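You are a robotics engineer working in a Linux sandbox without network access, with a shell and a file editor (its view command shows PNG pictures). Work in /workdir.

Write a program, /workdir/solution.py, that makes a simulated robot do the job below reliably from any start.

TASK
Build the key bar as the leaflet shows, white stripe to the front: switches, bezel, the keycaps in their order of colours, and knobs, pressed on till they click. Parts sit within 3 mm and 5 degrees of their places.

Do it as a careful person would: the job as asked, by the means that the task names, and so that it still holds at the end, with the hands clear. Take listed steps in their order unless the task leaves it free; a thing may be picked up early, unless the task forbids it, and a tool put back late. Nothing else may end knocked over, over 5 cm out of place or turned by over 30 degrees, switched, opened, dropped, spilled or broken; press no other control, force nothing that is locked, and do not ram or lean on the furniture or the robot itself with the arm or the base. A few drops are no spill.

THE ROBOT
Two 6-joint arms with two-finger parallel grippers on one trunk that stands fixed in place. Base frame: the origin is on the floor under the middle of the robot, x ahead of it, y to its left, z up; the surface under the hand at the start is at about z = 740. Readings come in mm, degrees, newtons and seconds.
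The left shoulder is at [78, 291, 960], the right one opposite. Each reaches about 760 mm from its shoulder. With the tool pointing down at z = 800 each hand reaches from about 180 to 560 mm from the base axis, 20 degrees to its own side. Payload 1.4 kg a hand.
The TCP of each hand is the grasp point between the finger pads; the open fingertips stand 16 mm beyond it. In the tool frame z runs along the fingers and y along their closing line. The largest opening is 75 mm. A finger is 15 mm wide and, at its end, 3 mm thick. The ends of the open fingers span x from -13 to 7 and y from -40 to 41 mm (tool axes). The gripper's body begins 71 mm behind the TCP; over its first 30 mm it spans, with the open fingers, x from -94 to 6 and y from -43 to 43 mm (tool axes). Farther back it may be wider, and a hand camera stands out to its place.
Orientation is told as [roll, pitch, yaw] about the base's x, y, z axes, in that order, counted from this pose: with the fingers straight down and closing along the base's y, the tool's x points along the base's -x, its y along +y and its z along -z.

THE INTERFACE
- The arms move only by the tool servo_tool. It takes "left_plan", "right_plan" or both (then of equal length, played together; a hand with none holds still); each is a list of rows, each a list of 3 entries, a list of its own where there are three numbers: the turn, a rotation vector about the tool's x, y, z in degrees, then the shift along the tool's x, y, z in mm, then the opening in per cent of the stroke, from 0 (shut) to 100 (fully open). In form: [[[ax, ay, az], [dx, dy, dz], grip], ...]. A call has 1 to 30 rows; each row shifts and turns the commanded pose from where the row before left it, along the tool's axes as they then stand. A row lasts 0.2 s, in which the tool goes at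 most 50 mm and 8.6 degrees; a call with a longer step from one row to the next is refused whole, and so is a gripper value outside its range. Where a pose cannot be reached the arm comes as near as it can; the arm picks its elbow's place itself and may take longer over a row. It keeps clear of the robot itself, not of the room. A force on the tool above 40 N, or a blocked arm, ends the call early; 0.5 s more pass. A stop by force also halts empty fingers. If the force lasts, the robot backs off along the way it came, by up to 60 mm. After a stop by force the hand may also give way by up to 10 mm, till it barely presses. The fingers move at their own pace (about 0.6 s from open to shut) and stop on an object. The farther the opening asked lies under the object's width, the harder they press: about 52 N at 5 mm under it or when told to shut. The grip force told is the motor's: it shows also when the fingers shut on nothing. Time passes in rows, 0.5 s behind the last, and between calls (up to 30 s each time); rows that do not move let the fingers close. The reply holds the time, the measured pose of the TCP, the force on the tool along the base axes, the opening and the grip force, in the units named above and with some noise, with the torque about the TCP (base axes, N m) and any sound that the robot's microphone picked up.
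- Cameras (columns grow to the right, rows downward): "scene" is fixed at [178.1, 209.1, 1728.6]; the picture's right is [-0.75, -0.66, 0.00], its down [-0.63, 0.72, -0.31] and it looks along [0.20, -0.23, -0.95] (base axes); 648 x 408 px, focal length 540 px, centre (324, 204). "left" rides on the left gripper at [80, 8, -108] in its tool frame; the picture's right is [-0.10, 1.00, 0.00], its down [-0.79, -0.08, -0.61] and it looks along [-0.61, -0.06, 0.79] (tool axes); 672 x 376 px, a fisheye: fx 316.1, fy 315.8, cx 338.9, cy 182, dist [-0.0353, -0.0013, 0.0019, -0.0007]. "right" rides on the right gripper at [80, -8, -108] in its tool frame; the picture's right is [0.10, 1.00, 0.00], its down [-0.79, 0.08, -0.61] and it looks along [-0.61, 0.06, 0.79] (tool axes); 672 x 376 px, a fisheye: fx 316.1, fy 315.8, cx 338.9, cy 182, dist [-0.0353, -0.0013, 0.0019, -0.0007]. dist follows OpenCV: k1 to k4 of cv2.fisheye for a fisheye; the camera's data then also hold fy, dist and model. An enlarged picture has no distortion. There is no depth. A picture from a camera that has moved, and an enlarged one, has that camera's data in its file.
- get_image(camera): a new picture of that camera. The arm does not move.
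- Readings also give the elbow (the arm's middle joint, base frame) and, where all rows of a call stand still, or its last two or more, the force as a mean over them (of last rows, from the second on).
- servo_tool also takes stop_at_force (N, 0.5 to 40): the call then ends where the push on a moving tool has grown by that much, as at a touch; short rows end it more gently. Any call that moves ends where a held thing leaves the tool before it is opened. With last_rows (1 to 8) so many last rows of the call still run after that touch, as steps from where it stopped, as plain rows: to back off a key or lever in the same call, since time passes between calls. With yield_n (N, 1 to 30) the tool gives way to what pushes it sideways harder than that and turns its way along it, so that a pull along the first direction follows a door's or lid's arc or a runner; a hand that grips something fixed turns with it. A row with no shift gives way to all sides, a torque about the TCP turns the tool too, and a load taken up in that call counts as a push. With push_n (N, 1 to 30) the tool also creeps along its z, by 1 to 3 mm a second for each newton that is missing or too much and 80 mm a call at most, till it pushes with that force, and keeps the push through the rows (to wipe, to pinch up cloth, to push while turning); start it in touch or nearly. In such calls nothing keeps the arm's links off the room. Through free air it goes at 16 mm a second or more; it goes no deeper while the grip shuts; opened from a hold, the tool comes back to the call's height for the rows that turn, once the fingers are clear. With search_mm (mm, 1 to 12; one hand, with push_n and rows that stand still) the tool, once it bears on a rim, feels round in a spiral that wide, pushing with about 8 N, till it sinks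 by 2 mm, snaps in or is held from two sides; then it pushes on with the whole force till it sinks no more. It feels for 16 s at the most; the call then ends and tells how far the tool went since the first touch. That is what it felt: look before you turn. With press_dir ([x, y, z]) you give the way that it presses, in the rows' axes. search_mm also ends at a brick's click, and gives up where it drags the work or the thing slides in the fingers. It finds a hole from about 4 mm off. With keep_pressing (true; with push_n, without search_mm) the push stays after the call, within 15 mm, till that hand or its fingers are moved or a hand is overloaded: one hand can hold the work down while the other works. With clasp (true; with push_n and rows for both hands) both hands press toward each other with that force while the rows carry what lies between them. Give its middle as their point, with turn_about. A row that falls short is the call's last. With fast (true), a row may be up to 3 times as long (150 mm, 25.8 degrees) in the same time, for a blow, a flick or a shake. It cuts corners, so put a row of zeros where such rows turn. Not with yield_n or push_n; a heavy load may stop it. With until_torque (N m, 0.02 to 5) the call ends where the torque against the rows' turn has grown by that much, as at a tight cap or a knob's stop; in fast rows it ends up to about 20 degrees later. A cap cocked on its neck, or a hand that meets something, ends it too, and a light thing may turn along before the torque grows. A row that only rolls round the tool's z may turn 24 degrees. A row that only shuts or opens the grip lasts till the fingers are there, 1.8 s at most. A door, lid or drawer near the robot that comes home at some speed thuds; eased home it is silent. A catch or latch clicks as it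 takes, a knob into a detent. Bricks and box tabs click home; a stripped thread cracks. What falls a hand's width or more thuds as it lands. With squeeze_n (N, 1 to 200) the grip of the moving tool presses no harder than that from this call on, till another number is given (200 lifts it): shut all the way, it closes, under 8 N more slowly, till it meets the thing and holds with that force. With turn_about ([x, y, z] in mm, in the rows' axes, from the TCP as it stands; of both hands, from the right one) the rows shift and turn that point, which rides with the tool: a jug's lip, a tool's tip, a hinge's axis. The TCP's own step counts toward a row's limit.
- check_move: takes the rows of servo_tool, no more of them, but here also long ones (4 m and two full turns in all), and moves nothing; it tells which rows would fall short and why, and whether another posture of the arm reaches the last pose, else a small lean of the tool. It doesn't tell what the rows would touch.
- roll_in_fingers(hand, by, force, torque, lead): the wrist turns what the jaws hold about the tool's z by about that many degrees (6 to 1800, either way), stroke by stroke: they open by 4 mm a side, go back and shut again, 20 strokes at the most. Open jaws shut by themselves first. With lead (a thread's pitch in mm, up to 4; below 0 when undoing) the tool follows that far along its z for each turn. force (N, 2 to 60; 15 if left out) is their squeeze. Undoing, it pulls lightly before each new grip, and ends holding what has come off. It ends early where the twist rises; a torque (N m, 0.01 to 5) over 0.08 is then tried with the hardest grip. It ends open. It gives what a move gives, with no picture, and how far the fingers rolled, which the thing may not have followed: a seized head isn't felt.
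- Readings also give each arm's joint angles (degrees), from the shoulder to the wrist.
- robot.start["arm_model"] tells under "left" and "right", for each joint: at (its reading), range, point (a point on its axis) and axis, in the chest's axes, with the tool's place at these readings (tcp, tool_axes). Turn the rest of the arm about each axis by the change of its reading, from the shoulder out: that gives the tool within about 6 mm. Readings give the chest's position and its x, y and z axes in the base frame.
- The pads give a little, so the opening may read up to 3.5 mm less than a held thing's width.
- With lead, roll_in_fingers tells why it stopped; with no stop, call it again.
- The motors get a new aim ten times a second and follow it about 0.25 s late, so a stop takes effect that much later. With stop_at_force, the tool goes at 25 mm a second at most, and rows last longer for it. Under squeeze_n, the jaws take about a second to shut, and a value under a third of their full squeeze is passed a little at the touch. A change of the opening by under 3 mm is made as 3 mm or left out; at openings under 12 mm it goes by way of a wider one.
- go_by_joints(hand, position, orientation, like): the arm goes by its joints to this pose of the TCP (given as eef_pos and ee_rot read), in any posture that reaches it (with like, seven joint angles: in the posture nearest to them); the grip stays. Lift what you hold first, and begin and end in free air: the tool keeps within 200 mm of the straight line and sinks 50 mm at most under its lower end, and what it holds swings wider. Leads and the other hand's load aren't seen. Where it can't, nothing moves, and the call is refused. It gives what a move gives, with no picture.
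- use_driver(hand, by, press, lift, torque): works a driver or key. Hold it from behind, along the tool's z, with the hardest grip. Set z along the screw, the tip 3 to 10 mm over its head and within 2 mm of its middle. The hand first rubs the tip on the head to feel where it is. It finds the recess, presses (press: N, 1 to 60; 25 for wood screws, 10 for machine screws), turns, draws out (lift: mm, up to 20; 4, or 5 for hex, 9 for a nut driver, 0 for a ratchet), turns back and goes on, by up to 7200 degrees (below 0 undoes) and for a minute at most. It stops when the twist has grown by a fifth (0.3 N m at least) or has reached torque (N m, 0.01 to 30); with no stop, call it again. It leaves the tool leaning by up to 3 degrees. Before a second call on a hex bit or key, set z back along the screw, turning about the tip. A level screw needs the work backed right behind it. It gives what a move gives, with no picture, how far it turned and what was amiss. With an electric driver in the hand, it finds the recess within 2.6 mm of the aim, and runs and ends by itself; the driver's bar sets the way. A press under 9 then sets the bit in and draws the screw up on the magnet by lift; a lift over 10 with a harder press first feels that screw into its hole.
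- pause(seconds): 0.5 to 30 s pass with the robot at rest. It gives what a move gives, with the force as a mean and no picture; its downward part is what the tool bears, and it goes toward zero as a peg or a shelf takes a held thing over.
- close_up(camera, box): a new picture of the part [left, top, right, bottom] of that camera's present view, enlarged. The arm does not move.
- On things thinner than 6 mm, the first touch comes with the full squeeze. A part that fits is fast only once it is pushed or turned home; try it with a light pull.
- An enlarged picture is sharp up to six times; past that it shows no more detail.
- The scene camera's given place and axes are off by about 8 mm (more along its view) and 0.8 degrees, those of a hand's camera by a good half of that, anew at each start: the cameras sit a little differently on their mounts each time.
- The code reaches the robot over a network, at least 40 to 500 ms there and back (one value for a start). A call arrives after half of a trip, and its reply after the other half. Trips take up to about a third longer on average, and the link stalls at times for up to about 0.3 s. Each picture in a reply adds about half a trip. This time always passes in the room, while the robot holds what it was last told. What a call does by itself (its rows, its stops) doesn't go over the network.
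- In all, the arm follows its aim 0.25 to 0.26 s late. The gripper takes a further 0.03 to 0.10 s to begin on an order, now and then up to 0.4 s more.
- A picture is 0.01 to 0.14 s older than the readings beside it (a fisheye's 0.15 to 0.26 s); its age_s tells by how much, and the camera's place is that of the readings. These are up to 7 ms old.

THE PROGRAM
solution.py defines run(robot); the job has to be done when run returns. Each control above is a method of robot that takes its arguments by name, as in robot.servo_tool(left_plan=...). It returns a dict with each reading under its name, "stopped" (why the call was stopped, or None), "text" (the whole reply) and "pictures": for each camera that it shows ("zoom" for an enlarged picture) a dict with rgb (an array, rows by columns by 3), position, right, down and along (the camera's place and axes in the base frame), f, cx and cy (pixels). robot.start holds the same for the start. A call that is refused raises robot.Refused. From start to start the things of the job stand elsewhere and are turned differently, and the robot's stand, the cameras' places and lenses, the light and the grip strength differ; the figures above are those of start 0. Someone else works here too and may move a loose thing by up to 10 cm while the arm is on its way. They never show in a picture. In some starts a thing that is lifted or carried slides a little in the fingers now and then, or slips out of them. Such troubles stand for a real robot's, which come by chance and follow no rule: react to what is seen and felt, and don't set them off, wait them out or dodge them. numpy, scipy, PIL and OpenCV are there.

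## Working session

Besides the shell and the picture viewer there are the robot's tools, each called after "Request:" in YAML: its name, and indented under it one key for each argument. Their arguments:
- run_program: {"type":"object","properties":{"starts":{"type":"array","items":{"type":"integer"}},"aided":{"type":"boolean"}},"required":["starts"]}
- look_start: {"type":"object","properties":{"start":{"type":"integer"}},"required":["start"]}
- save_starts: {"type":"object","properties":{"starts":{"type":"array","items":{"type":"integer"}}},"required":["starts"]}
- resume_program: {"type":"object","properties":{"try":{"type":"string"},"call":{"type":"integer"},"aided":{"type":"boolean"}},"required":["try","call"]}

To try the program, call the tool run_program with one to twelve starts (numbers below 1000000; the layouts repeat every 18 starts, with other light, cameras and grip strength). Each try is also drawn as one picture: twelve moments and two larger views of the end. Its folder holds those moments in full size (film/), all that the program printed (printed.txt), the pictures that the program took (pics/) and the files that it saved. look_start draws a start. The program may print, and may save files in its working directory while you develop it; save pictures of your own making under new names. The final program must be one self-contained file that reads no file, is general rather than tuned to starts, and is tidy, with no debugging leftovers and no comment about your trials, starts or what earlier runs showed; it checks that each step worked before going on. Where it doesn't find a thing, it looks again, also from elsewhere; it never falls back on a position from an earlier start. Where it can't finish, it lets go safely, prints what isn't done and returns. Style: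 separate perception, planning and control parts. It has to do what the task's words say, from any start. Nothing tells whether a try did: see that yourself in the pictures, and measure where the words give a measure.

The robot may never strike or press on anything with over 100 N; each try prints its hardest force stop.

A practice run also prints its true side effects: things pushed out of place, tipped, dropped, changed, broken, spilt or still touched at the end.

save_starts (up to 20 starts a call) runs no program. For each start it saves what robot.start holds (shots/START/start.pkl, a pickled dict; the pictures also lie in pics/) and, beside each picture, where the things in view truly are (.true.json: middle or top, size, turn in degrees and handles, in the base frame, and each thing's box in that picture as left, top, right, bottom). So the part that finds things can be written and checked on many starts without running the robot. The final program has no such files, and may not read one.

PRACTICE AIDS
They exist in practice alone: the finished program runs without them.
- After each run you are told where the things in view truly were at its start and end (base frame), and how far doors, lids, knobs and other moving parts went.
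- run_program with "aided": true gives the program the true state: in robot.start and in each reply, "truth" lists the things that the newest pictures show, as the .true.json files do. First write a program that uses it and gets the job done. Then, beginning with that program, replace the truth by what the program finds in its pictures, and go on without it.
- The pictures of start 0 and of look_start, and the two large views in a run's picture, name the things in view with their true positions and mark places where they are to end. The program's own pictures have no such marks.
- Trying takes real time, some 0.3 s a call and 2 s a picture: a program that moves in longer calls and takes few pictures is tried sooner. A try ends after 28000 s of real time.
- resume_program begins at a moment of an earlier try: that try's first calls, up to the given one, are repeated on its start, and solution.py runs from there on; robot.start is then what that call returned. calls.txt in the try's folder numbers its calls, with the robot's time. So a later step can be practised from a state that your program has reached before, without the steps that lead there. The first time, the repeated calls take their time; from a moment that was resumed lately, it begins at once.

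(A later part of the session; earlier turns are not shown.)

```bash
cd /workdir; cat src/e_things.py
```

```text
# ======================================================================================
# Perception: recognising things, and measuring them from near
# ======================================================================================

@dataclass(eq=False)
class Thing:
    """A part that lies loose, or the case with what has been fitted to it."""
    kind: Kind
    shape: Shape
    pose: np.ndarray
    support: float

    @property
    def upright(self):
        return self.kind.long or tilt_of(self.pose) < 25

    @property
    def propped(self):
        return self.kind.long and tilt_of(self.pose) > 7

    @property
    def middle(self):
        return carry(self.pose, self.shape.middle)

    @property
    def corners(self):
        return carry(self.pose, self.shape.corners)

    @property
    def bottom(self):
        return self.corners[:, 2].min()

    @property
    def frame(self):
        """The frame for its grips: level with the thing's own y, at its origin or, if it is tipped,
        under its middle. A propped thing's leans with it."""
        position = self.pose[:3, 3] if self.upright else (*self.middle[:2], self.bottom)
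        return self.pose if self.propped else make_pose(position, (0, 0, bearing(self.pose[:3, 1]) - 90))

    def resting_pose(self, eye):
        """The pose in which it looks the same from the eye and rests on its support."""
        pose = levelled(self.pose) if self.upright and not self.propped else self.pose
        return settled(self.shape, pose, eye, self.support)

    @property
    def holds(self):
        """A thing that does not lie level is gripped wherever the fingers get at it, to be set down anew."""
        if self.propped:
            return [replace(hold, heights=(np.interp(share, (0, 1), hold.heights), hold.heights[1]), final=False,
                            play=play, cost=hold.cost + 2 * share + 20 / play)
                    for hold in self.kind.holds for share in (0, 0.35) for play in (12, 21)]
        if self.upright:
            return self.kind.holds
        top, width, length = np.ptp(self.corners[:, 2]), self.kind.holds[0].width, np.ptp(self.shape.corners[:, 2])
        bands = [(2.5, 13), (top - 7.5, top)]
        across = [Hold(0, (0, 180), width, band, False, cost=index) for index, band in enumerate(bands)]
        endwise = [Hold(0, (90, 270), length, band, False, cost=2 + index) for index, band in enumerate(bands)]
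        return across[:1 if self.kind.round else 2] + endwise * (abs(tilt_of(self.pose) - 90) < 20)


def settled(shape, pose, eye, support):
    """The pose slid along the line of sight till the shape rests at the support's height."""
    ray = carry(pose, shape.middle) - eye
    gap = carry(pose, shape.corners)[:, 2].min() - support
    return shift(*(-ray * gap / ray[2])) @ pose


def spun_level(kind, pose):
    """Of the poses in which a tipped thing looks the same, the one whose y lies most level."""
    spins = [pose @ turn(z=angle) for angle in range(0, 360, 1 if kind.round else kind.period)]
    return pose if kind.long or not 20 < tilt_of(pose) < 170 else min(spins, key=lambda spun: spun[2, 0])


def convincing(fit, kind):
    return fit.support > 0.55 and fit.length > (200 if kind.long else 25)


def vetted(picture, fit, kind, points, blockers):
    """A middling fit of a part of one hue counts only if the picture shows that hue at these points."""
    if kind.hue is None or fit.support > 0.85:
        return fit
    masks = hue_masks(tints(sample(picture.rgb, picture.project(points)[None]))[0, :, :2] - TAN)
    agrees, shown = masks[kind.hue] | (kind.hue == "grey") & masks["mat"], unhidden(picture.eye, points, blockers)
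    log("   hue", kind.name, round(fit.support, 2), (agrees & shown).sum(), shown.sum())  #DEV
    return fit if (agrees & shown).sum() >= 0.3 * shown.sum() else Fit(fit.pose)


def try_as(picture, spot, thing, leans, blockers):
    """Fits the thing round that pose, upright or in any of these leans; a long one's height is in doubt, too."""
    shape, kind = thing.shape, thing.kind
    yaws = (-5, 0, 5) if kind.long else range(0, 360 if leans else kind.period, 20 if len(leans) > 3 else 15)
    heights = thing.support + np.array((-28, -14, 0, 14, 28) if kind.long else [0])
    guesses = [settled(shape, spot @ turn(z=yaw) @ lean @ shift(*-shape.middle), picture.eye, height)
               for lean in leans or [turn()] for yaw in yaws for height in heights]
    prior = prior_of((20, 20, 10), (8, 8, 10) if leans else (3, 3, 10))
    count = 3 + 3 * kind.long + min(len(leans), 4)
    fit = search_shape(picture, shape, guesses, prior, blockers, 21 if kind.long else 9, count)
    for reach in (4, 1) if kind.long else (1,):
        if fit.support > 0.4:
            fit = better(fit_shape(picture, shape, fit.pose, prior, blockers, reach), fit, 1.05)
    return replace(fit, pose=spun_level(kind, fit.pose))


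def recognise(picture, patch, shape_of_bar, blockers, disturbed):
    """The thing that explains the patch best, with its fit. Upright things are tried first, then tipped
    ones, and if things may have been disturbed, those that lie askew; these have to fit clearly better.
    From afar, a tipped keycap's outline can pass for an upright one's."""
    trials = ([(kind, [], False) for kind in patch.kinds]
              + [(kind, kind.attitudes, False) for kind in patch.kinds if kind.tipped]
              + [(kind, kind.askew, True) for kind in patch.kinds if disturbed])
    thing, best = None, Fit(patch.pose)
    for kind, leans, askew in trials:
        if best.support > (0.7 if leans and tilt_of(best.pose) < 7 else 0.78 if askew else 0.85):
            break
        support = TABLE if kind is CASE else patch.support
        shape = shape_of_bar if kind is CASE else kind.shape if leans or kind.long else kind.shape_on(support)
        fit = try_as(picture, patch.pose, Thing(kind, shape, patch.pose, support), leans, blockers)
        if convincing(fit, kind) and fit.merit > best.merit * (1.15 if askew else 1) and fit.support > 0.62 * askew:
            thing, best = Thing(kind, shape, fit.pose, support), fit
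    if disturbed and thing and thing.upright and thing.kind in CAPS.values():
        best = better(best, try_as(picture, patch.pose, thing, thing.kind.attitudes, blockers), 1.08)
        thing.pose = best.pose
    log("   seen", patch.pose[:2, 3], patch.support, patch.kinds[0].name, "->", thing and thing.kind.name, round(best.support, 2), round(best.length), round(tilt_of(best.pose)))  #DEV
    shot("seen", picture, [(thing.shape, best.pose)] if thing else [(Shape().add_line(rectangle(*patch.size, 0), UP), patch.pose)], blockers, best.support < 0.7, patch=patch)  #DEV
    return thing and (thing, best)


def stripe_evidence(picture, case, blockers):
    """Up to 1 if the stripe is where this pose of the case has it, down to -1 if it is on the other side."""
    eye = carry(inverse(case), picture.eye)
    side = np.sign(eye[1])
    points = carry(case, lattice((-10.2, -3.5), [side * BAR_WIDTH / 2], np.arange(-45, 46, 3))[:, ::-1])
    pixels = picture.project(points)
    shown = (picture.contains(pixels) & unhidden(picture.eye, points, blockers)).reshape(2, -1).all(0)
    slant = (abs(eye[1]) - BAR_WIDTH / 2) / norm(eye)
    if slant < 0.27 or slant * picture.scale_at(case[:3, 3]) < 0.45 or shown.mean() < 0.5:
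        return 0.0
    stripe, above = sample(picture.colours(), pixels.reshape(2, -1, 2))[:, shown, 0]
    log("   stripe", side, round(slant, 2), np.median(stripe), np.median(above), slant * picture.scale_at(case[:3, 3]))  #DEV
    return float(-side * np.interp(np.median(stripe / np.maximum(above, 1)), (1.01, 1.05, 1.15, 1.28), (-1, 0, 0, 1)))


def rivals_of(picture, thing, fit, prior, blockers):
    """Fits that could be mistaken for this one: the bar a key farther on, a small part in another attitude."""
    kind = thing.kind
    if kind is CASE:
        return [search_shape(picture, thing.shape, [fit.pose @ shift(PITCH * keys)], prior, blockers, 3, 1)
                for keys in (-2, -1, 1, 2)]
    if kind.long or thing.shape is not kind.shape or not 0.4 < fit.support < 0.9:
        return []
    spot = shift(*carry(fit.pose, kind.shape.middle))
    fits = [try_as(picture, spot, thing, leans, blockers) for leans in ([], kind.attitudes)]
    log("   attitudes", round(fit.support, 2), round(fit.merit), round(tilt_of(fit.pose)), [(round(f.support, 2), round(f.merit), round(tilt_of(f.pose))) for f in fits])  #DEV
    return [rival for rival in fits
            if rival.support > max(fit.support + 0.1, 0.75) and rival.pose[:3, 2] @ fit.pose[:3, 2] < 0.8]


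def find_again(picture, thing, blockers, radius):
    """Fits a thing that should lie within that radius of where it was last seen.
    After a long absence, a rival fit is believed if it is clearly better."""
    kind = thing.kind
    turning = radius >= 5 and not (kind.round and thing.upright)
    guesses = swivelled(thing.pose, np.array([-1, 0, 1] if turning else [0]) * (radius / 4 if kind.long else 10))
    lean = 0.7 if thing.upright and not thing.propped else 4
    fit = Fit(thing.pose)
    for lifts, height, count in (([0], 1.2, 3), ((-4, -2, 0, 2, 4), 6, 9)):
        if fit.support < 0.7:
            lifted = [shift(z=lift) @ guess for guess in guesses for lift in lifts]
            prior = prior_of((radius, radius, height), (lean, lean, 1 + radius / 2))
            prior += kind.round * prior_of((np.inf,) * 3, (np.inf, np.inf, 0.05), thing.pose)
            fit = better(fit, search_shape(picture, thing.shape, lifted, prior, blockers, radius, count), 1.1)
    if radius >= 5:
        rivals = rivals_of(picture, thing, fit, prior, blockers)
        if rivals: log("   rivals", np.array([rival.merit / max(fit.merit, 1) for rival in rivals]))  #DEV
        fit = better(fit, max(rivals, key=lambda rival: rival.merit, default=fit), 1.3 if kind.long else 1.15)
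    return vetted(picture, fit, kind, carry(fit.pose, kind.shape.middle + lattice(*[(-4, 0, 4)] * 3)), blockers)


def believed(thing, fitted, eye, point):
    """The fitted pose; but a thing that is seen edge-on shows only the direction to that point of it,
    and keeps its distance and its turn."""
    if eye[2] > thing.corners[:, 2].max() + 20:
        return fitted
    ray = unit(carry(fitted @ inverse(thing.pose), point) - eye)
    return shift(*(eye + ray * norm(point - eye) - point)) @ thing.pose


def follow_bar(picture, shape, pose, blockers):
    """Fits the bar in a near picture, taken a small move after the last."""
    fit = fit_shape(picture, shape, pose, prior_of((1.2, 1.2, 0.6), (0.4, 0.4, 0.7)), blockers, 2.5)
    if fit.support < 0.75:
        prior = prior_of((4, 3, 1.2), (0.5, 0.5, 1))
        fit = better(fit, search_shape(picture, shape, [pose], prior, blockers, 7, 5), 1.1)
    return fit


def squared(shape, held):
    """The pose of a held shape once the fingers have turned its nearest axis into their closing line."""
    axis = max(held[:3, :3].T, key=lambda axis: abs(axis[1]))
    across = np.cross(axis * np.sign(axis[1]), (0, 1, 0))
    middle = carry(held, shape.middle)
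    return make_pose(middle, unit(across) * np.degrees(np.arcsin(norm(across)))) @ shift(*-middle) @ held


@dataclass
class Miss:
    """How far a part is from its place on the bar: level in all, across the bar, and above."""
    aside: float
    across: float
    height: float


def miss_of(kind, place, pose):
    """The miss of a part at this pose in the bar's frame; of a long one, at its worse end."""
    points = lattice(SHAFTS if kind.long else [0], [0], [0])
    misses = carry(pose, points) - carry(place, points)
    return Miss(np.linalg.norm(misses[:, :2], axis=1).max(), np.abs(misses[:, 1]).max(), misses[:, 2].max())


def height_on_seat(picture, seat, rest, case, blockers):
    """How high over the seat its part lies, or None if it is not there; `rest` is the bar's shape without it."""
    shape = seat.shape
    prior = prior_of((2, 2, 1), (0.7, 0.7, 1))
    base = fit_shape(picture, rest, case, prior, blockers + [(shape, case @ seat.pose)], 2.5)
    case = base.pose if base.support > 0.5 else case
    place = case @ seat.pose
    fit = fit_shape(picture, shape, place, prior_of((0.5, 0.5, 2), (1, 1, 2)), blockers + [(rest, case)])
    fit = vetted(picture, fit, seat.kind, carry(place, lattice((-2, 0, 2), (-2, 0, 2), [0])), blockers)
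    miss = miss_of(seat.kind, seat.pose, inverse(case) @ fit.pose)
    across_sight = norm(np.cross((fit.pose - place)[:3, 3], unit(place[:3, 3] - picture.eye)))
    log("   inspect", seat.kind.name, outer_step(seat.pose, inverse(case) @ fit.pose), round(fit.support, 2), round(fit.length), "bar", round(base.support, 2))  #DEV
    shot("inspect", picture, [(shape, fit.pose), (rest, base.pose)], blockers)  #DEV
    return miss.height if fit.support > 0.56 and (miss.aside < 2 or across_sight < 2 and not seat.kind.long) else None


def find_in_hand(picture, shape, tool, held, blockers):
    """Fits a held part; tells also whether it has slid away from where it was held.
    In the hand's shadow its colour may not show."""
    prior = prior_of((0.25, 0.25, 0.25), (0.7, 0.7, 1.5), tool)
    steady = fit_shape(picture, shape, tool @ held, prior, blockers, 1.0)
    if steady.support < 0.55:
        steady = better(steady, fit_shape(picture, shape.uncued(), tool @ held, prior, blockers, 1.0), 2.0)
    if steady.support > 0.8:
        return steady, False
    ways = [tool[:3, 2]] + [-UP] * bool(tool[2, 2] > -0.97)
    guesses = [shift(*way * slide) @ tool @ held for way in ways for slide in range(-4, 15, 2)]
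    slid = search_shape(picture, shape, guesses, prior_of((1, 0.3, 1.5), (0.7, 3, 1.5), tool), blockers, 2.5, 5)
    credible = slid.support > 0.6 or norm((slid.pose - steady.pose)[:3, 3]) < 6
    return (slid, True) if credible and slid.merit > 1.3 * steady.merit + 3 else (steady, False)


# ======================================================================================
# Perception: the scene as a whole
# ======================================================================================

@dataclass(eq=False)
class Sighting:
    """A thing as one view shows it; `seen` is its pose in the tool's frame."""
    thing: Thing
    fit: Fit
    seen: np.ndarray
    stripe: float
    picture: Picture

    @property
    def rank(self):
        return self.fit.support ** 3 * self.picture.scale_at(self.thing.middle)

    def doubt(self, long, small):
        """The covariance of an error along the line of sight, as that share of the distance."""
        along = (self.thing.middle - self.picture.eye) * (long if self.thing.kind.long else small)
        return np.outer(along, along)

    def bottom_by(self, sightings):
        """The height of the thing's lowest corner, by where the lines of sight to it cross."""
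        thing = self.thing
        same = [other for other in sightings
                if other.thing.kind is thing.kind and norm(other.thing.middle - thing.middle) < 25]
        weights = [np.linalg.inv(4 * np.eye(3) + other.doubt(0.005, 0.03)) for other in same]
        middle = np.linalg.solve(sum(weights), sum(weight @ other.thing.middle for weight, other in zip(weights, same)))
        return thing.bottom + middle[2] - thing.middle[2]


@dataclass(eq=False)
class View:
    """A hand camera's whole picture with the things recognised in it."""
    hand: object
    read_joints: np.ndarray
    picture: Picture
    gripper: Shape
    sightings: list = field(default_factory=list)

    def top_view(self):
        """Places the picture and its things by the hand's present calibration."""
        tool = self.hand.arm.forward(self.read_joints + self.hand.offsets)
        self.picture.pose = tool @ self.hand.mount
        for sighting in self.sightings:
            sighting.thing.pose = tool @ sighting.seen
        return TopView(self.picture, [(self.gripper, tool)])


class Scene:
    """The case (`bar`), the loose parts, the heights of all else, and the mat's free ground.

    `stripe` tells how sure it is that the case's stripe is where its pose has it.
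    """

    def __init__(self, views, seats):
        """The seats are those that hold their parts."""
        masks, edges = False, []
        for view in views:
            top = view.top_view()
            masks |= np.array([top.seen, top.masks["mat"], top.masks["pink"], top.paper, top.foreign])
            edges.append(top.front_edge())
        seen, mat, pink, paper, foreign = masks
        holders = footprint(*(GRID[part] for part in regions(smoothed(smoothed(pink & ~mat, 0, 6), 34, 20), 1000)))
        sightings = sorted((sighting for view in views for sighting in view.sightings), key=lambda found: -found.rank)
        for sighting, bottom in [(sighting, sighting.bottom_by(sightings)) for sighting in sightings]:
            log("   bottom", sighting.thing.kind.name, sighting.thing.middle, round(sighting.thing.bottom, 1), round(bottom, 1))  #DEV
            self.put_down(sighting.thing, sighting.picture.eye, bottom, holders)
        self.bar, self.stripe = self.turned_by_stripe([found for found in sightings if found.thing.kind is CASE])
        self.loose = []
        for sighting in sightings:
            if self.is_new(sighting, seats) and not (foreign | paper)[cells_of(sighting.thing.middle)]:
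                self.loose.append(sighting.thing)
        self.fixtures = self.fixture_heights(seen & ~mat, holders, paper)
        self.ground = smoothed(seen, 30, 0) & ~grown(foreign, 10) & (GRID[..., 0] > self.front_edge(edges) + 5)

    @staticmethod
    def put_down(thing, eye, bottom, holders):
        """Moves a sighted thing along the line of sight onto the table, a holder, or whatever else it lies on."""
        kind = thing.kind
        if thing.upright and not kind.long:
            inside = [holders[cells_of(carry(settled(kind.shape, thing.pose, eye, height), kind.shape.middle))]
                      for height in (TABLE, HOLDER)]
            level, doubt = HOLDER if any(inside) else TABLE, 15
        else:
            on_holder = kind is BEZEL and not thing.propped and bottom > (TABLE + HOLDER) / 2
            level, doubt = HOLDER if on_holder else TABLE, 9 if kind.long else 5
        thing.support = level if bottom < level + doubt else bottom
        if thing.upright and kind is not CASE:
            thing.shape = kind.shape_on(thing.support)
        thing.pose = thing.resting_pose(eye)

    @staticmethod
    def turned_by_stripe(sightings):
        """The best sighting of the case, turned as the stripe tells, and how clearly it does."""
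        if not sightings:
            return None, 0.0
        bar = sightings[0].thing
        along = bar.pose[:3, 0]
        evidence = sum(sighting.stripe * np.sign(sighting.thing.pose[:3, 0] @ along) for sighting in sightings)
        bar.pose = bar.pose @ turn(z=180 * (evidence < 0))
        return bar, abs(evidence)

    def is_new(self, sighting, seats):
        """Whether this is a loose part that has not been listed yet. Over the bar, a part has to lie
        on top of it, and is not loose if it stands on a seat."""
        thing, bar, eye = sighting.thing, self.bar, sighting.picture.eye
        wanted = any(seat.kind is thing.kind for seat in SEATS if seat not in seats)
        listed = any(other.kind is thing.kind not in (SWITCH, KNOB) or norm(other.middle[:2] - thing.middle[:2]) < 15
                     for other in self.loose)
        if listed or not wanted:
            return False
        if bar is None or bar.propped:
            return True
        if thing.support < bar.pose[2, 3] - 6 and unhidden(eye, thing.middle[None], [(bar.shape, bar.pose)])[0]:
            return True
        ray = unit(thing.middle - eye)
        beside = [norm(np.cross(carry(bar.pose @ seat.pose, seat.kind.shape.middle) - eye, ray)) for seat in seats]
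        seated = min(beside, default=np.inf) < (8 if thing.upright or sighting.fit.support < 0.75 else 0)
        return thing.bottom > bar.pose[2, 3] - 6 and sighting.fit.support > 0.7 and not seated

    def fixture_heights(self, not_mat, holders, paper):
        """The heights of the holders with their low borders, of the leaflet, and of what is not known."""
        things = footprint(*(thing.corners for thing in self.things))
        high = ~grown(~holders, 8) | footprint(
            *(thing.corners for thing in self.loose if thing.kind is BEZEL and thing.support == HOLDER))
        unknown = smoothed(not_mat & ~grown(things | holders, 20), 0, 10)
        paper = paper & ~things
        return np.select([paper, unknown, high, holders],
                         [TABLE + 15 + 2 * distances_to(~paper), TABLE + 18, HOLDER - 0.6, TABLE + 4],
                         TABLE).astype(np.float32)

    @property
    def things(self):
        return self.loose + ([self.bar] if self.bar else [])

    def front_edge(self, edges):
        """Where the table begins; if that does not show clearly, at the nearest of the things."""
        clearness, edge = max(edges, key=lambda found: found[0])
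        middles = np.array([thing.middle for thing in self.things] + [GRID[-1, 0]])
        log("   edge", round(clearness, 2), np.mean(edge))  #DEV
        if clearness < 0.05 or (middles[:, 0] < edge[cells_of(middles)[1]] - 10).any():
            return middles[:, 0].min() - 10
        return edge

    def note_seat(self, seat, height=None):
        """Notes that no part lies loose on the seat or, with a height, that its part does, that high over it."""
        place, shape = self.bar.pose @ seat.pose, seat.shape
        self.loose = [thing for thing in self.loose if thing.kind is not seat.kind
                      or norm((thing.middle - carry(place, shape.middle))[:2]) > 12]
        if height is not None:
            pose = shift(z=max(height, 0)) @ place
            self.loose.append(Thing(seat.kind, shape, pose, carry(pose, shape.corners)[:, 2].min()))

    def avoid(self, points):
        """Notes that something unknown lies under these points."""
        self.fixtures = np.maximum(self.fixtures, footprint(points) * np.float32(TABLE + 18))

    def heights(self, without=()):
        """The height at each cell, with these things left out."""
        heights = self.fixtures.copy()
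        for thing in set(self.things) - set(without):
            for vertices, _ in thing.shape.solids:
                corners = carry(thing.pose, vertices)
                heights = np.maximum(heights, footprint(corners) * np.float32(corners[:, 2].max()))
        return heights

    def room_on_mat(self, without, edge_bonus):
        """How far each cell is from the nearest obstacle; the mat's edge may be that much nearer."""
        room = np.minimum(distances_to(self.heights(without) > TABLE + 1), distances_to(~self.ground) + edge_bonus)
        return room * self.ground
```

```bash
cd /workdir; cat src/g_planner.py
```

```text
# ======================================================================================
# Planning: where to work, and how to take each part there
# ======================================================================================

BODY_FRONT = 192.0
TILTS = (0, 10, 20, 30, 40, 48, 51, 54, 57, -10, -20, -30)
PAD = np.array([point for point in lattice(np.arange(-30, 8), [0], np.arange(-10, 17))
                if point[0] >= -4 - (16 - point[2]) * 0.89])


def grip_pose(hold, angle, tilt):
    """The tool in a level frame: the fingertips end at the hold's lower height, and what touches is centred on it."""
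    tilted = POINTING_DOWN @ turn(y=-tilt)
    pad = carry(tilted, PAD)
    rise = hold.heights[0] - pad[:, 2].min()
    middle = pad[pad[:, 2] + rise < hold.heights[1], 0].mean()
    return shift(hold.x) @ turn(z=angle) @ shift(-middle - hold.leeway, 0, rise) @ tilted


def level_poses(xs, ys, yaws):
    """Poses on the table for all these places and turns."""
    places = lattice(xs, ys, [TABLE])
    poses = np.tile([turn(z=yaw) for yaw in yaws], (len(places), 1, 1))
    poses[:, :3, 3] = np.repeat(places, len(yaws), 0)
    return poses


def lying(shape, tip=(0, 0, 0)):
    """The shape tipped by that turn, with its middle over the origin and its lowest corner at the origin's height."""
    pose = turn(*tip) @ shift(*-shape.middle)
    return shift(z=-carry(pose, shape.corners)[:, 2].min()) @ pose


def spine_of(kind):
    """Points along the middle of a part, and how far it reaches from them."""
    return (lattice(np.linspace(-85, 85, 11), [0], [0]), 26.0) if kind.long else (np.zeros((1, 3)), 12.0)


@dataclass(eq=False)
class Grip:
    """One way to take a thing; `pose` is the tool's in the thing's level frame."""
    hand: object
    hold: Hold
    tilt: float
    pose: np.ndarray
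    cost: float = 0.0

    @property
    def opening(self):
        return self.hold.width + self.hold.play

    @property
    def final(self):
        return self.hold.final and abs(self.tilt) <= 20

    def tolerates(self, miss, closing, slack):
        """Whether fingers that miss their place by so much, and close along that line, will grip well enough."""
        leeway = self.hold.leeway
        across = abs(miss[:2] @ (-closing[1], closing[0]))
        aside = np.hypot(miss[:2] @ closing, max(across - leeway, 0))
        highest = min(1.5 * slack, max(1.5, 0.45 * np.ptp(self.hold.heights) - leeway))
        return aside < (2.3 if self.final else 3.5) * slack and -slack - 1.3 * leeway < miss[2] < highest


@dataclass
class Move:
    """Take the thing with this grip and bring it to the goal; `last` tells whether that is its place."""
    cost: float
    grip: Grip
    goal: np.ndarray
    last: bool


class Planner:
    """Costs have no unit: setting a thing down to take it anew costs REGRIP, and what cannot be done is infinite."""

    REGRIP, MOVE_CASE = 3.0, 8.0
    SPOTS = (np.arange(270, 640, 22), np.arange(-420, 440, 22))
    ALIKE = (25, 25, 2, 7, 4, 12)

    def __init__(self, hands, scene, failed_grips):
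        """The failed grips are poses of the tool that others are to be preferred to."""
        self.hands, self.scene, self.failed_grips = hands, scene, failed_grips

    def obstacles(self, *without):
        """Maps of heights with ever more room round each obstacle, and the price of not clearing each."""
        heights = self.scene.heights(without)
        return [(cv2.dilate(heights, cv2.getStructuringElement(cv2.MORPH_ELLIPSE, (cells, cells))), price)
                for cells, price in ((1, np.inf), (5, 6.0), (11, 1.5))]

    @staticmethod
    def reach_costs(hand, tools, stretch=0.0):
        """A pose may be that much out of easy reach, at a high price. Camera and wrist stay ahead of the body."""
        rear = np.minimum(*((tools @ part)[..., 0, 3] for part in (hand.mount, shift(*hand.arm.wrist_centre))))
        room = np.minimum(hand.arm.room(tools), rear - BODY_FRONT)
        lifted = np.minimum(room, hand.arm.room(shift(z=30) @ tools))
        costs = 0.07 * np.maximum(25 - lifted, 0) + 0.3 * np.maximum(12 - room, 0)
        return costs + np.select([room < 2 - stretch, room < 2], [np.inf, 15 - room], 0)

    def stance_costs(self, grip, tools, obstacles, stretch=0.0):
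        costs = self.reach_costs(grip.hand, tools, stretch)
        able = np.isfinite(costs)
        points = carry_each(tools[able], gripper_points(grip.opening))
        cells = cells_of(points)
        for heights, price in obstacles:
            costs[able] += np.where((points[..., 2] > heights[cells] + 0.3).all(1), 0, price)
        return costs

    def all_grips(self, holds, tilts):
        """Steep tilts cost most, since they bring the camera close to the table."""
        return [Grip(hand, hold, tilt, grip_pose(hold, angle, tilt),
                     hold.cost + abs(tilt) / 25 + max(tilt - 48, 0) / 2)
                for hold in holds for angle in hold.turns for tilt in tilts for hand in self.hands]

    @staticmethod
    def blind(grip, frame, heights):
        """Whether something stands between the hand's camera and the hold."""
        hold = carry(frame, (grip.hold.x, 0, np.mean(grip.hold.heights)))
        sight = np.linspace(hold, (frame @ grip.pose @ grip.hand.mount)[:3, 3], 20)[3:]
        return (sight[:, 2] < heights[cells_of(sight)]).any()

    def grips_for(self, thing, *without):
        """The ways in which the thing can be taken where it lies, the best first."""
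        obstacles, frame = self.obstacles(thing, *without), thing.frame
        grips = self.all_grips(thing.holds, TILTS)
        for grip in grips:
            tool = frame @ grip.pose
            failures = sum((np.abs(outer_step(tool, failed)) < self.ALIKE).all() for failed in self.failed_grips)
            grip.cost += self.stance_costs(grip, tool[None], obstacles, 8)[0] + 2 * failures ** 2
            grip.cost += 5 * self.blind(grip, frame, obstacles[0][0])
        return sorted((grip for grip in grips if np.isfinite(grip.cost)), key=lambda grip: grip.cost)

    def hindrance(self, thing):
        """If the fingers cannot get at the thing, a neighbour that has to make way."""
        if self.grips_for(thing):
            return None
        gaps = {other: np.linalg.norm(other.corners - thing.middle, axis=1).min() - 50 * other.kind.long
                for other in self.scene.things if other is not thing}
        return next((other for other in sorted(sorted(gaps, key=gaps.get)[:5], key=lambda other: other.kind.long)
                     if self.grips_for(thing, other) and self.grips_for(other)), None)

    def best_goal(self, kind, grip, place, obstacles):
        """The cost of the best way to hold a part in its place with the fingers across the bar, and its pose then."""
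        turns = np.array([turn(z=angle) for angle in ([0] if kind is CASE else range(0, 360, kind.period))])
        askew = 1 - np.abs((turns @ grip.pose)[:, 1, 1])
        costs = self.stance_costs(grip, place @ turns @ grip.pose, obstacles) + np.where(askew < 0.2, 5 * askew, np.inf)
        return costs.min() + (grip.tilt / 11) ** 2, place @ turns[costs.argmin()]

    def passable(self, thing, move):
        """Whether the arm can swing the thing to the goal within its joints' limits and past the leaflet."""
        arm, held = move.grip.hand.arm, inverse(thing.frame @ move.grip.pose) @ thing.pose
        cargo = carry(held, thing.shape.corners)
        tools = np.array(arm.route(thing.pose @ inverse(held), move.goal @ inverse(held), cargo))
        joints, points = arm.joints_for(tools), carry_each(tools, cargo)
        return (((joints > arm.limits[:, 0] - 2) & (joints < arm.limits[:, 1] + 2)).all()
                and (self.scene.fixtures[cells_of(points)] < np.maximum(points[..., 2] - 10, TRAVEL_HEIGHT - 20)).all())

    def direct_moves(self, thing, grips, place):
        obstacles, moves = self.obstacles(thing, self.scene.bar), []
        for grip in grips:
            if grip.final:
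                cost, goal = self.best_goal(thing.kind, grip, place, obstacles)
                moves.append(Move(grip.cost + cost, grip, goal, True))
        return moves

    def free_spots(self, thing, place):
        """Level poses at which the thing has room on the mat, also with the case in the place it is to take."""
        spots = level_poses(*self.SPOTS, range(0, 360, 15))
        spine, radius = spine_of(thing.kind)
        room = self.scene.room_on_mat([thing], -5)
        if thing.kind is not CASE:
            room = np.minimum(room, distances_to(footprint(carry(place, CASE.shape.corners))) - 10)
        spare = room[cells_of(carry_each(spots, spine))].min(1) - radius
        return spots[spare > 14], 0.04 * np.maximum(36 - spare[spare > 14], 0)

    def onward_costs(self, thing, poses, place, obstacles):
        """What it would cost to take the thing upright from each pose to its place."""
        costs, at_place = np.full(len(poses), np.inf), self.obstacles(thing, self.scene.bar)
        holds = [Hold(hold.x, QUARTERS if len(hold.turns) > 4 else hold.turns, hold.width, hold.heights)
                 for hold in thing.kind.holds if hold.final]
        for grip in self.all_grips(holds, (0, 15)):
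            placing = self.best_goal(thing.kind, grip, place, at_place)[0]
            if np.isfinite(placing):
                costs = np.minimum(costs, grip.cost + placing + self.stance_costs(grip, poses @ grip.pose, obstacles))
        return costs

    @staticmethod
    def tips_for(thing, grip):
        """How the thing may be tipped when it is let go: a little, or onto its side if it lies on its head."""
        if thing.upright:
            tool = inverse(thing.pose) @ thing.frame @ grip.pose
            eased = tilt_of(tool @ POINTING_DOWN) > 35 and (abs(tool[0, 1]) > 0.5 or not thing.kind.long)
            return [-np.sign(tool[2, 0]) * grip.pose[:3, 1] * angle for angle in ((0, 15) if eased else (0,))]
        angles = (0, 12, 24) if tilt_of(thing.pose) < 120 else thing.kind.tipped[0] + np.array([0, 15])
        return [(0, angle, 0) for angle in angles]

    def righting_costs(self, thing, spots, obstacles):
        """What it would cost to raise a tipped thing that lies as it does now, but at each of these spots."""
        costs = np.full(len(spots), 8 * self.REGRIP)
        for grip in self.all_grips(thing.holds, TILTS):
            points = carry(inverse(thing.pose) @ thing.frame @ grip.pose, gripper_points(grip.opening))
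            tips = [norm(tip) % 90 for tip in self.tips_for(thing, grip)
                    if carry(lying(thing.shape, tip), points)[:, 2].min() > 0.5]
            if tips:
                costs = np.minimum(costs, grip.cost + min(tips) / 12
                                   + self.stance_costs(grip, spots @ grip.pose, obstacles))
        return costs

    def staging_moves(self, thing, grips, place, case):
        """Moves that set the thing down where it is better to take; a tipped one is raised if that can be done."""
        shape = thing.shape if thing.kind is CASE else thing.kind.shape
        obstacles, (spots, staging) = self.obstacles(thing), self.free_spots(thing, case)
        staging += self.REGRIP + np.linalg.norm(spots[:, :2, 3] - thing.middle[:2], axis=1) / 300
        onward = np.minimum(self.onward_costs(thing, spots @ lying(shape), place, obstacles),
                            6 * self.REGRIP + np.linalg.norm(spots[:, :2, 3] - place[:2, 3], axis=1) / 30)
        unraised = None if thing.upright else 14 * self.REGRIP + self.righting_costs(thing, spots, obstacles)
        moves = []
        for grip in grips[:12 if thing.upright else None]:
            tool = inverse(thing.pose) @ thing.frame @ grip.pose
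            ways = [(lying(shape, tip), onward + norm(tip) / 12) for tip in self.tips_for(thing, grip)]
            for pose, later in ways + ([] if thing.upright else [(inverse(thing.frame) @ thing.pose, unraised)]):
                goals = spots @ pose
                costs = grip.cost + staging + later + self.stance_costs(grip, goals @ tool, obstacles)
                moves += [Move(costs[index], grip, goals[index], False) for index in np.argsort(costs)[:8]]
        return moves

    def cheapest(self, thing, moves):
        ranked = sorted((move for move in moves if np.isfinite(move.cost)), key=lambda move: move.cost)
        return next((move for move in ranked if self.passable(thing, move)), None)

    def move_for(self, thing, place, enough):
        """The next move that brings the thing to its place; a direct one is taken if it costs less than enough."""
        grips = self.grips_for(thing)
        moves = self.direct_moves(thing, grips, place)
        move = self.cheapest(thing, moves)
        if move is None or move.cost > enough:
            move = self.cheapest(thing, moves + self.staging_moves(thing, grips, place, self.scene.bar.pose))
        if move is None:
            raise Setback(f"no way was found to move the {thing.kind.name}")
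        return move

    def move_aside(self, thing, case, grips=None):
        """A move that sets the thing down clear of that pose of the case."""
        seats = [seat.pose for seat in SEATS if seat.kind is thing.kind] or [shift()]
        move = self.cheapest(thing, self.staging_moves(thing, grips or self.grips_for(thing), case @ seats[0], case))
        if move is None:
            raise Setback(f"no place was found for the {thing.kind.name}")
        return move

    def handiest(self, kind, place):
        """The loose thing of this kind that is easiest to bring to the place; one on top of the bar goes first."""
        things = [thing for thing in self.scene.loose if thing.kind is kind]
        things = [thing for thing in things if footprint(self.scene.bar.corners)[cells_of(thing.middle)]] or things
        if not things:
            raise Setback(f"the next {kind.name} was not found")
        return min(things, key=lambda thing: min(
            (move.cost for move in self.direct_moves(thing, self.grips_for(thing), place)), default=np.inf))

    def stance_over(self, place, height):
        """A hand and its pose for the fingertips to stand that high over a place on the bar."""
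        grips = self.all_grips([Hold(0, (0, 180), 0, (height, height + 1))], (0, 15))
        grip = min(grips, key=lambda grip: grip.cost + self.reach_costs(grip.hand, place @ grip.pose))
        return grip.hand, grip.pose

    def in_the_way(self, cases):
        """For each loose thing, which of these poses of the case it is in the way of."""
        spine, radius = spine_of(CASE)
        cells = cells_of(carry_each(cases, spine))
        return {thing: distances_to(footprint(thing.corners))[cells].min(1) < radius + 24 for thing in self.scene.loose}

    def fitting_costs(self, cases, seat):
        """What it would cost to fit the seat's part with the case in each of these poses."""
        takes = [grip for thing in self.scene.loose if thing.kind is seat.kind
                 for grip in self.grips_for(thing) if grip.final and grip.tilt == 0]
        hold = seat.kind.holds[0]
        costs = [self.reach_costs(grip.hand, cases @ seat.pose @ grip.pose)
                 + min([take.cost for take in takes if take.hand is grip.hand] + [self.REGRIP])
                 for grip in self.all_grips([Hold(0, (0, 180), hold.width, hold.heights)], [0])]
        return np.min(costs, 0)

    def work_spot(self, seats):
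        """Where the case should lie for these seats to be filled; None if it is best left where it is."""
        bar = self.scene.bar
        xs, ys = (np.arange(line[0], line[-1], 10) for line in self.SPOTS)
        cases = level_poses(xs, ys, [STRIPE_TO_FRONT]) @ shift(z=CASE_HEIGHT)
        spine, radius = spine_of(CASE)
        spare = self.scene.room_on_mat(self.scene.things, 7)[cells_of(carry_each(cases, spine))].min(1) - radius
        moving = self.MOVE_CASE * (1 if len(seats) == len(SEATS) and not faces_front(bar.pose) else 3)
        costs = moving + np.where(spare < 16, np.inf, 0.1 * np.maximum(36 - spare, 0))
        for thing, blocked in self.in_the_way(cases).items():
            costs += np.where(blocked, self.REGRIP if thing.support == TABLE and not thing.kind.long else np.inf, 0)
        grips = self.all_grips(CASE.holds[:1], [0])
        costs += np.min([self.reach_costs(grip.hand, cases @ grip.pose) for grip in grips], 0)
        cases = np.concatenate([cases, bar.pose[None]])
        costs = np.r_[costs, 0 if faces_front(bar.pose) else np.inf]
        costs += sum(self.fitting_costs(cases, seat) for seat in seats)
        log("work spot", P(cases[costs.argmin()]), costs.min().round(1), "stay", costs[-1].round(1))  #DEV
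        if not np.isfinite(costs.min()):
            raise Setback("no place was found to work at")
        return cases[costs.argmin()] if costs.min() < costs[-1] else None


class Seeker:
    """Where to aim a part at its seat. Sight is a little off, and each landing that misses tells where not."""

    SPOTS = lattice(np.arange(-3, 3.1, 0.25), np.arange(-3, 3.1, 0.25))
    DOUBT, CAPTURE, SCATTER = (0.9, 0.6), 0.8, 0.5

    def __init__(self):
        self.odds = np.exp(-0.5 * np.sum((self.SPOTS / self.DOUBT) ** 2, axis=1))

    def missed_at(self, offset):
        self.odds *= 1 - 0.8 * np.exp(-(np.linalg.norm(self.SPOTS - offset, axis=1) / self.CAPTURE) ** 4)

    @property
    def aim(self):
        apart = np.linalg.norm(self.SPOTS[:, None] - self.SPOTS, axis=2)
        return self.SPOTS[np.argmax(np.exp(-0.5 * (apart / self.SCATTER) ** 2) @ self.odds)]


def faces_front(case):
    return abs(wrapped(heading(case) - STRIPE_TO_FRONT)) < 4 and tilt_of(case) < 5


def side_views(hands, case):
    """Hands with poses from which their cameras see a long side of the case, the best first."""
    stations = lattice(np.arange(220, 500, 60), np.arange(-20, 70, 14), (900, 980), (0, 20), (-90, -45, 0, 45, 90))
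    gripper, spine, ranked = gripper_shape(0), carry(case, spine_of(CASE)[0]), []
    for hand in hands:
        tools = np.array([hand.arm.station(*station) for station in stations])
        for tool in tools[hand.arm.room(tools) > 10]:
            camera = tool @ hand.mount
            eye, aim = carry(inverse(case), camera[:3, 3]), unit(carry(inverse(camera), case[:3, 3]))
            slant = (abs(eye[1]) - BAR_WIDTH / 2) / norm(eye)
            shown = unhidden(camera[:3, 3], spine, [(gripper, tool)]).mean()
            ranked.append((min(slant, 0.6) + shown - norm(eye) / 2000 - max(0.8 - aim[2], 0) * 4, hand, tool))
    return [(hand, tool) for _, hand, tool in sorted(ranked, key=lambda entry: -entry[0])]
```

```bash
cd /workdir; sed -n 1,280p src/i_job.py
```

```text
# ======================================================================================
# Control: looking over the table
# ======================================================================================

class Crew:
    """Both hands; one works while the other keeps out of the way."""

    # Stations: distance from the arm's base, swing inward, height, tilt outward, roll.
    PARK = (240, -30, 970, 0, 0)
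    ROUNDS = ([(260, 15, 1000, 0, 0), (300, 38, 1000, 0, 30), (400, 32, 920, 10, -30),
               (380, 26, 1000, 10, 0), (460, 14, 1000, 20, 0), (300, 2, 1000, 0, 30)],
              [(380, 50, 1000, 10, 30), (460, 22, 1000, 20, 30), (520, 2, 930, 28, 0),
               (380, -4, 1000, 10, 30), (220, -10, 1000, 0, 30)])

    def __init__(self, link):
        self.hands = [Hand(link, side) for side in Link.SIDES]
        self.afield, self.calibrated, self.surveys = set(self.hands), False, 0
        self.random = np.random.default_rng(0)

    def park(self, but=None):
        for hand in self.hands:
            if hand in self.afield and hand is not but:
                hand.travel(hand.arm.station(*self.PARK))
                self.afield.remove(hand)

    def take(self, hand):
        self.park(but=hand)
        self.afield.add(hand)
        return hand

    def align_cameras(self):
        """Dark things behind the fingers hide their outline, so a camera may have to look from several stations."""
        for hand in self.hands:
            for station, enough in zip([None] + self.ROUNDS[0], (0.72, 0.72, 0.7, 0.65, 0.6, 0.55, 0.5)):
                if not hand.aligned:
                    if station:
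                        self.take(hand).opening = hand.STROKE
                        hand.travel(hand.arm.station(*station))
                    hand.align_camera(enough)
            if not hand.aligned:
                raise Setback(f"the {hand.side} camera does not see its fingers")

    def worth_a_look(self, hand, patch, wanted, views):
        """Whether the patch could be a wanted thing that has not been sighted often enough."""
        kind = patch.kinds[0]
        sighted = [sighting for view in views if view.hand is hand or self.calibrated for sighting in view.sightings
                   if sighting.thing.kind in patch.kinds and sighting.fit.support > 0.7
                   and norm(sighting.thing.middle[:2] - patch.pose[:2, 3]) < 20]
        if kind is CASE:
            return len(sighted) < (3 if self.calibrated else 5) or sum(abs(found.stripe) for found in sighted) < 1.8
        return len(sighted) < (2 if self.calibrated or kind is SWITCH else 3) and bool(set(patch.kinds) & set(wanted))

    def observe(self, hand, fitted, views, thorough):
        """Takes a whole view, and recognises its patches in enlarged ones."""
        view = View(hand, hand.read_joints, hand.look(), gripper_shape(hand.width))
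        shot("view", view.picture, (), (), True, tool=hand.pose, width=hand.width)  #DEV
        wanted, zooms = [CASE] + [seat.kind for seat in SEATS if seat not in fitted], []
        for patch in TopView(view.picture, hand.blockers).candidates(BEZEL not in wanted, thorough):
            if not self.worth_a_look(hand, patch, wanted, views):
                continue
            outline, long = carry(patch.pose, rectangle(*patch.size + 20, 0)), patch.kinds[0].long
            zoom = next((zoom for zoom in zooms if zoom.contains(zoom.project(outline)).all()), None)
            if zoom is None:
                zoom = hand.look(patch.pose[:3, 3], patch.size[0] + 60 if long else 130)
                zooms += [] if long else [zoom]
            found = recognise(zoom, patch, bar_shape(fitted), hand.blockers, self.calibrated)
            if found:
                thing, fit = found
                stripe = stripe_evidence(zoom, fit.pose, hand.blockers) if thing.kind is CASE else 0.0
                view.sightings.append(Sighting(thing, fit, inverse(hand.pose) @ fit.pose, stripe, view.picture))
        return view

    def read_stripe(self, bar, evidence):
        """Looks at the case from the side till it is clear where its stripe is, and turns its pose to agree."""
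        for hand, station in side_views(self.hands, bar.pose)[self.surveys:50:12]:
            if abs(evidence) < 0.7:
                self.take(hand).opening = 0
                hand.travel(station)
                picture = hand.look(bar.middle, 260)
                fit = find_again(picture, bar, hand.blockers, 14)
                shot("side", picture, [(bar.shape, fit.pose)], hand.blockers)  #DEV
                evidence += convincing(fit, CASE) * stripe_evidence(picture, fit.pose, hand.blockers)
        if abs(evidence) < 0.7:
            raise Setback("the case's stripe was not seen")
        bar.pose = bar.pose @ turn(z=180 * (evidence < 0))

    def survey(self, fitted):
        """Looks from station after station till the case and all loose parts are found.
        Each later survey looks from somewhat elsewhere."""
        self.align_cameras()
        self.surveys += 1
        views, wanted = [], [seat.kind for seat in SEATS if seat not in fitted]
        for stations in self.ROUNDS:
            for hand in sorted(self.hands, key=lambda hand: hand not in self.afield):
                self.take(hand).opening = 0
                for station in stations:
                    elsewhere = self.random.uniform(-1, 0.5, 5) * (30, 8, 20, 0, 15) * (self.surveys > 1)
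                    hand.travel(hand.arm.station(*station + elsewhere))
                    views.append(self.observe(hand, fitted, views, stations is self.ROUNDS[-1]))
            if not self.calibrated:
                Calibration(self.hands, views).apply()
                self.calibrated = True
            scene = Scene(views, fitted)
            log_scene(scene); save_scene(scene, self.hands)  #DEV
            found = [thing.kind for thing in scene.loose]
            if scene.bar and all(found.count(kind) >= wanted.count(kind) for kind in wanted):
                break
        if scene.bar is None:
            raise Setback("the case was not found")
        if scene.stripe < 0.7:
            self.read_stripe(scene.bar, scene.stripe)
        return scene


# ======================================================================================
# Control: handling one thing
# ======================================================================================

def locate(hand, scene, thing, point, radius, others=()):
    """Measures a thing that should lie within that radius of where it was last seen, and gives the picture.
    If it is not found, the arm comes to rest and looks again, a little wider."""
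    near = [other for other in scene.things if other is not thing and norm(other.middle - point) < 160]
    for _ in range(2):
        picture = hand.look(point, 230 if thing.kind.long else 56 + 2 * radius)
        blockers = hand.blockers + list(others) + [(other.shape, other.pose) for other in near]
        fit = find_again(picture, thing, blockers, radius)
        log("   located", thing.kind.name, outer_step(thing.pose, fit.pose), round(fit.support, 2), round(fit.length))  #DEV
        shot("locate", picture, [(thing.shape, fit.pose)], blockers, fit.support < 0.7, guess=thing.pose, kind=thing.kind.name)  #DEV
        if convincing(fit, thing.kind):
            thing.pose = believed(thing, fit.pose, picture.eye, point)
            return picture
        hand.link.call("pause", seconds=0.5)
        radius += 6
    raise Setback(f"the {thing.kind.name} is not where it was")


class Handling:
    """One thing in one hand, from taking it to letting it go; `held` is its pose in the tool's frame."""

    SQUEEZE = 46
    PUSHES = (8, 14, 20, 26, 31, 35)
    LANDINGS = 12

    def __init__(self, scene, thing, grip):
        self.scene, self.thing, self.grip = scene, thing, grip
        self.hand, self.kind = grip.hand, thing.kind
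        self.held = self.expected = None
        self.farther, self.last_gap, self.snaps = 0.0, np.inf, grip.hand.link.snaps

    @property
    def snapped(self):
        return self.hand.link.snaps > self.snaps

    @property
    def holding(self):
        return self.held is not None and self.hand.width > 1.5 and not self.snapped

    @property
    def pose(self):
        return self.hand.pose @ self.held

    @property
    def ray(self):
        """The line of sight to the held thing, in the tool's frame."""
        return unit(self.held[:3, 3] - self.hand.mount[:3, 3])

    def overhang(self, pose):
        """How far the hand reaches below the held thing when that has this pose."""
        lowest = carry(pose @ inverse(self.held), gripper_points(self.hand.width))[:, 2].min()
        return max(carry(pose, self.thing.shape.corners)[:, 2].min() - lowest, 0.0)

    def locate(self, radius):
        """Measures the loose thing round the place of the grip."""
        thing = self.thing
        return locate(self.hand, self.scene, thing, thing.middle + thing.frame[:3, 0] * self.grip.hold.x, radius)

    def reach(self):
        """Brings the open fingers round the thing, guided by sight."""
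        hand, thing, grip, higher = self.hand, self.thing, self.grip, self.hand.higher[self.kind]
        hand.opening, planned, axis = grip.opening, thing.frame @ grip.pose, thing.pose[:3, 2]
        hand.travel(shift(z=max(32, 0.9 * grip.tilt)) @ planned)
        eye = self.locate(14).eye
        turned = abs(outer_step(planned, thing.frame @ grip.pose)[5]) > 15 or axis @ thing.pose[:3, 2] < 0.85
        if turned or hand.arm.room(thing.frame @ grip.pose) < -8:
            thing.pose = thing.resting_pose(eye)
            raise Replan(f"the {self.kind.name} cannot be taken as planned")
        for slack in np.linspace(1, 2, 8):
            hand.lower(shift(z=higher - 0.6 * grip.hold.leeway) @ thing.frame @ grip.pose, False)
            self.locate(3)
            miss = outer_step(shift(z=higher) @ thing.frame @ grip.pose, hand.pose)
            log("   pick miss", miss)  #DEV
            if grip.tolerates(miss, unit(hand.pose[:2, 1]), slack):
                return
        raise Setback(f"the fingers did not come round the {self.kind.name}")

    def lift(self):
        """Shuts the fingers, which squares the thing up between them, and lifts it.
        In a holder, too wide a grip is on the holder's rim, and too narrow a one is over the part."""
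        hand, thing = self.hand, self.thing
        hand.shut(self.SQUEEZE)
        excess = hand.width + 1.1 - self.grip.hold.width
        if abs(excess) > 2.3:
            if thing.support == HOLDER and not self.kind.long:
                hand.higher[self.kind] = np.clip(hand.higher[self.kind] + 1.5 * np.sign(excess), -1.5, 3)
            raise Replan(f"the fingers shut at {hand.width:.1f} mm, not on the {self.kind.name}")
        x, _, z, _, lean, _ = own_step(hand.pose, thing.frame @ self.grip.pose)
        thing.shape = thing.shape if self.kind is CASE else self.kind.shape
        self.expected = make_pose((x, 0, z), (0, lean, 0)) @ inverse(thing.frame @ self.grip.pose) @ thing.pose
        if not thing.upright:
            self.expected = squared(thing.shape, self.expected)
        self.held, hand.cargo = self.expected, carry(self.expected, thing.shape.corners)
        hand.load = 3.3 if self.kind is CASE else 0.0
        hand.hoist(32)
        self.check_hold()

    def check_hold(self, others=()):
        """Measures how the thing sits in the fingers, and gives the picture."""
        hand = self.hand
        if hand.width < self.grip.hold.width - 4:
            raise Setback(f"the {self.kind.name} has slipped from the fingers")
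        picture = hand.look(carry(hand.pose, (0, 0, 16)), 240 if self.kind.long else 70)
        fit, slid = find_in_hand(picture, self.thing.shape, hand.pose, self.expected, hand.blockers + list(others))
        log("   held", own_step(self.expected, inverse(hand.pose) @ fit.pose), round(fit.support, 2), round(fit.length), "SLID" * slid)  #DEV
        shot("held", picture, [(self.thing.shape, fit.pose)], hand.blockers, fit.support < 0.6 or slid, tool=hand.pose, held=self.expected, kind=self.kind.name)  #DEV
        if fit.support < 0.3:
            raise Setback(f"the {self.kind.name} does not sit in the fingers as it should")
        self.held = inverse(hand.pose) @ fit.pose
        if slid:
            self.expected, self.farther = self.held, 0.0
        self.held = shift(*self.ray * self.farther) @ self.held
        return picture

    def let_go(self):
        hand = self.hand
        self.held, hand.cargo, hand.load = None, hand.cargo[:0], 0.0
        hand.release(hand.opening or hand.width + 10)
        hand.rise(36)

    def land(self, goal):
        try:
            self.hand.lower(goal @ inverse(self.held), True, self.held[:3, 3])
        except Bump:
            self.hand.play([self.hand.joints])

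    def set_down(self, goal):
        """Sets the thing down on the table and checks that it lies there."""
        hand, thing = self.hand, self.thing
        if self.overhang(goal) > self.overhang(self.pose) + 6:
            raise Replan(f"the {self.kind.name} cannot be set down as planned")
        hand.travel(shift(z=30) @ goal @ inverse(self.held))
        self.check_hold()
        goal = shift(z=self.overhang(goal)) @ goal
        for allowed in (4, 4, 5, 6, 8, 10):
            self.land(goal)
            self.check_hold()
            miss = outer_step(goal, self.pose)
            log("   set down", miss, hand.push)  #DEV
            down = norm(miss[:2]) < allowed and miss[2] < 0.6 * allowed + 1.6
            if down or miss[2] > 8 and hand.push > 5 and not self.kind.long:
                break
        if not down:
            self.scene.avoid(carry(goal, thing.shape.corners))
            raise Setback(f"the {self.kind.name} did not come down on the table")
        if hand.push < 3:
            hand.press([3 + hand.load], self.held[:3, 3])
        log("   touch down", outer_step(goal, self.pose), hand.push)  #DEV
        thing.pose, thing.support = self.pose, TABLE
        if tilt_of(goal) < 30:
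            thing.pose = shift(*thing.middle[:2], TABLE) @ turn(z=heading(thing.frame)) @ lying(thing.shape)
        self.let_go()
        eye = self.locate(14).eye
        thing.pose = thing.resting_pose(eye)

    def sight(self, place):
        """Measures the held part and the bar in one picture, and gives the miss."""
        bar = self.scene.bar
        picture = self.check_hold([(bar.shape, bar.pose)])
        fit = follow_bar(picture, bar.shape, bar.pose, self.hand.blockers + [(self.thing.shape, self.pose)])
        if fit.support > 0.5:
            bar.pose = fit.pose
```

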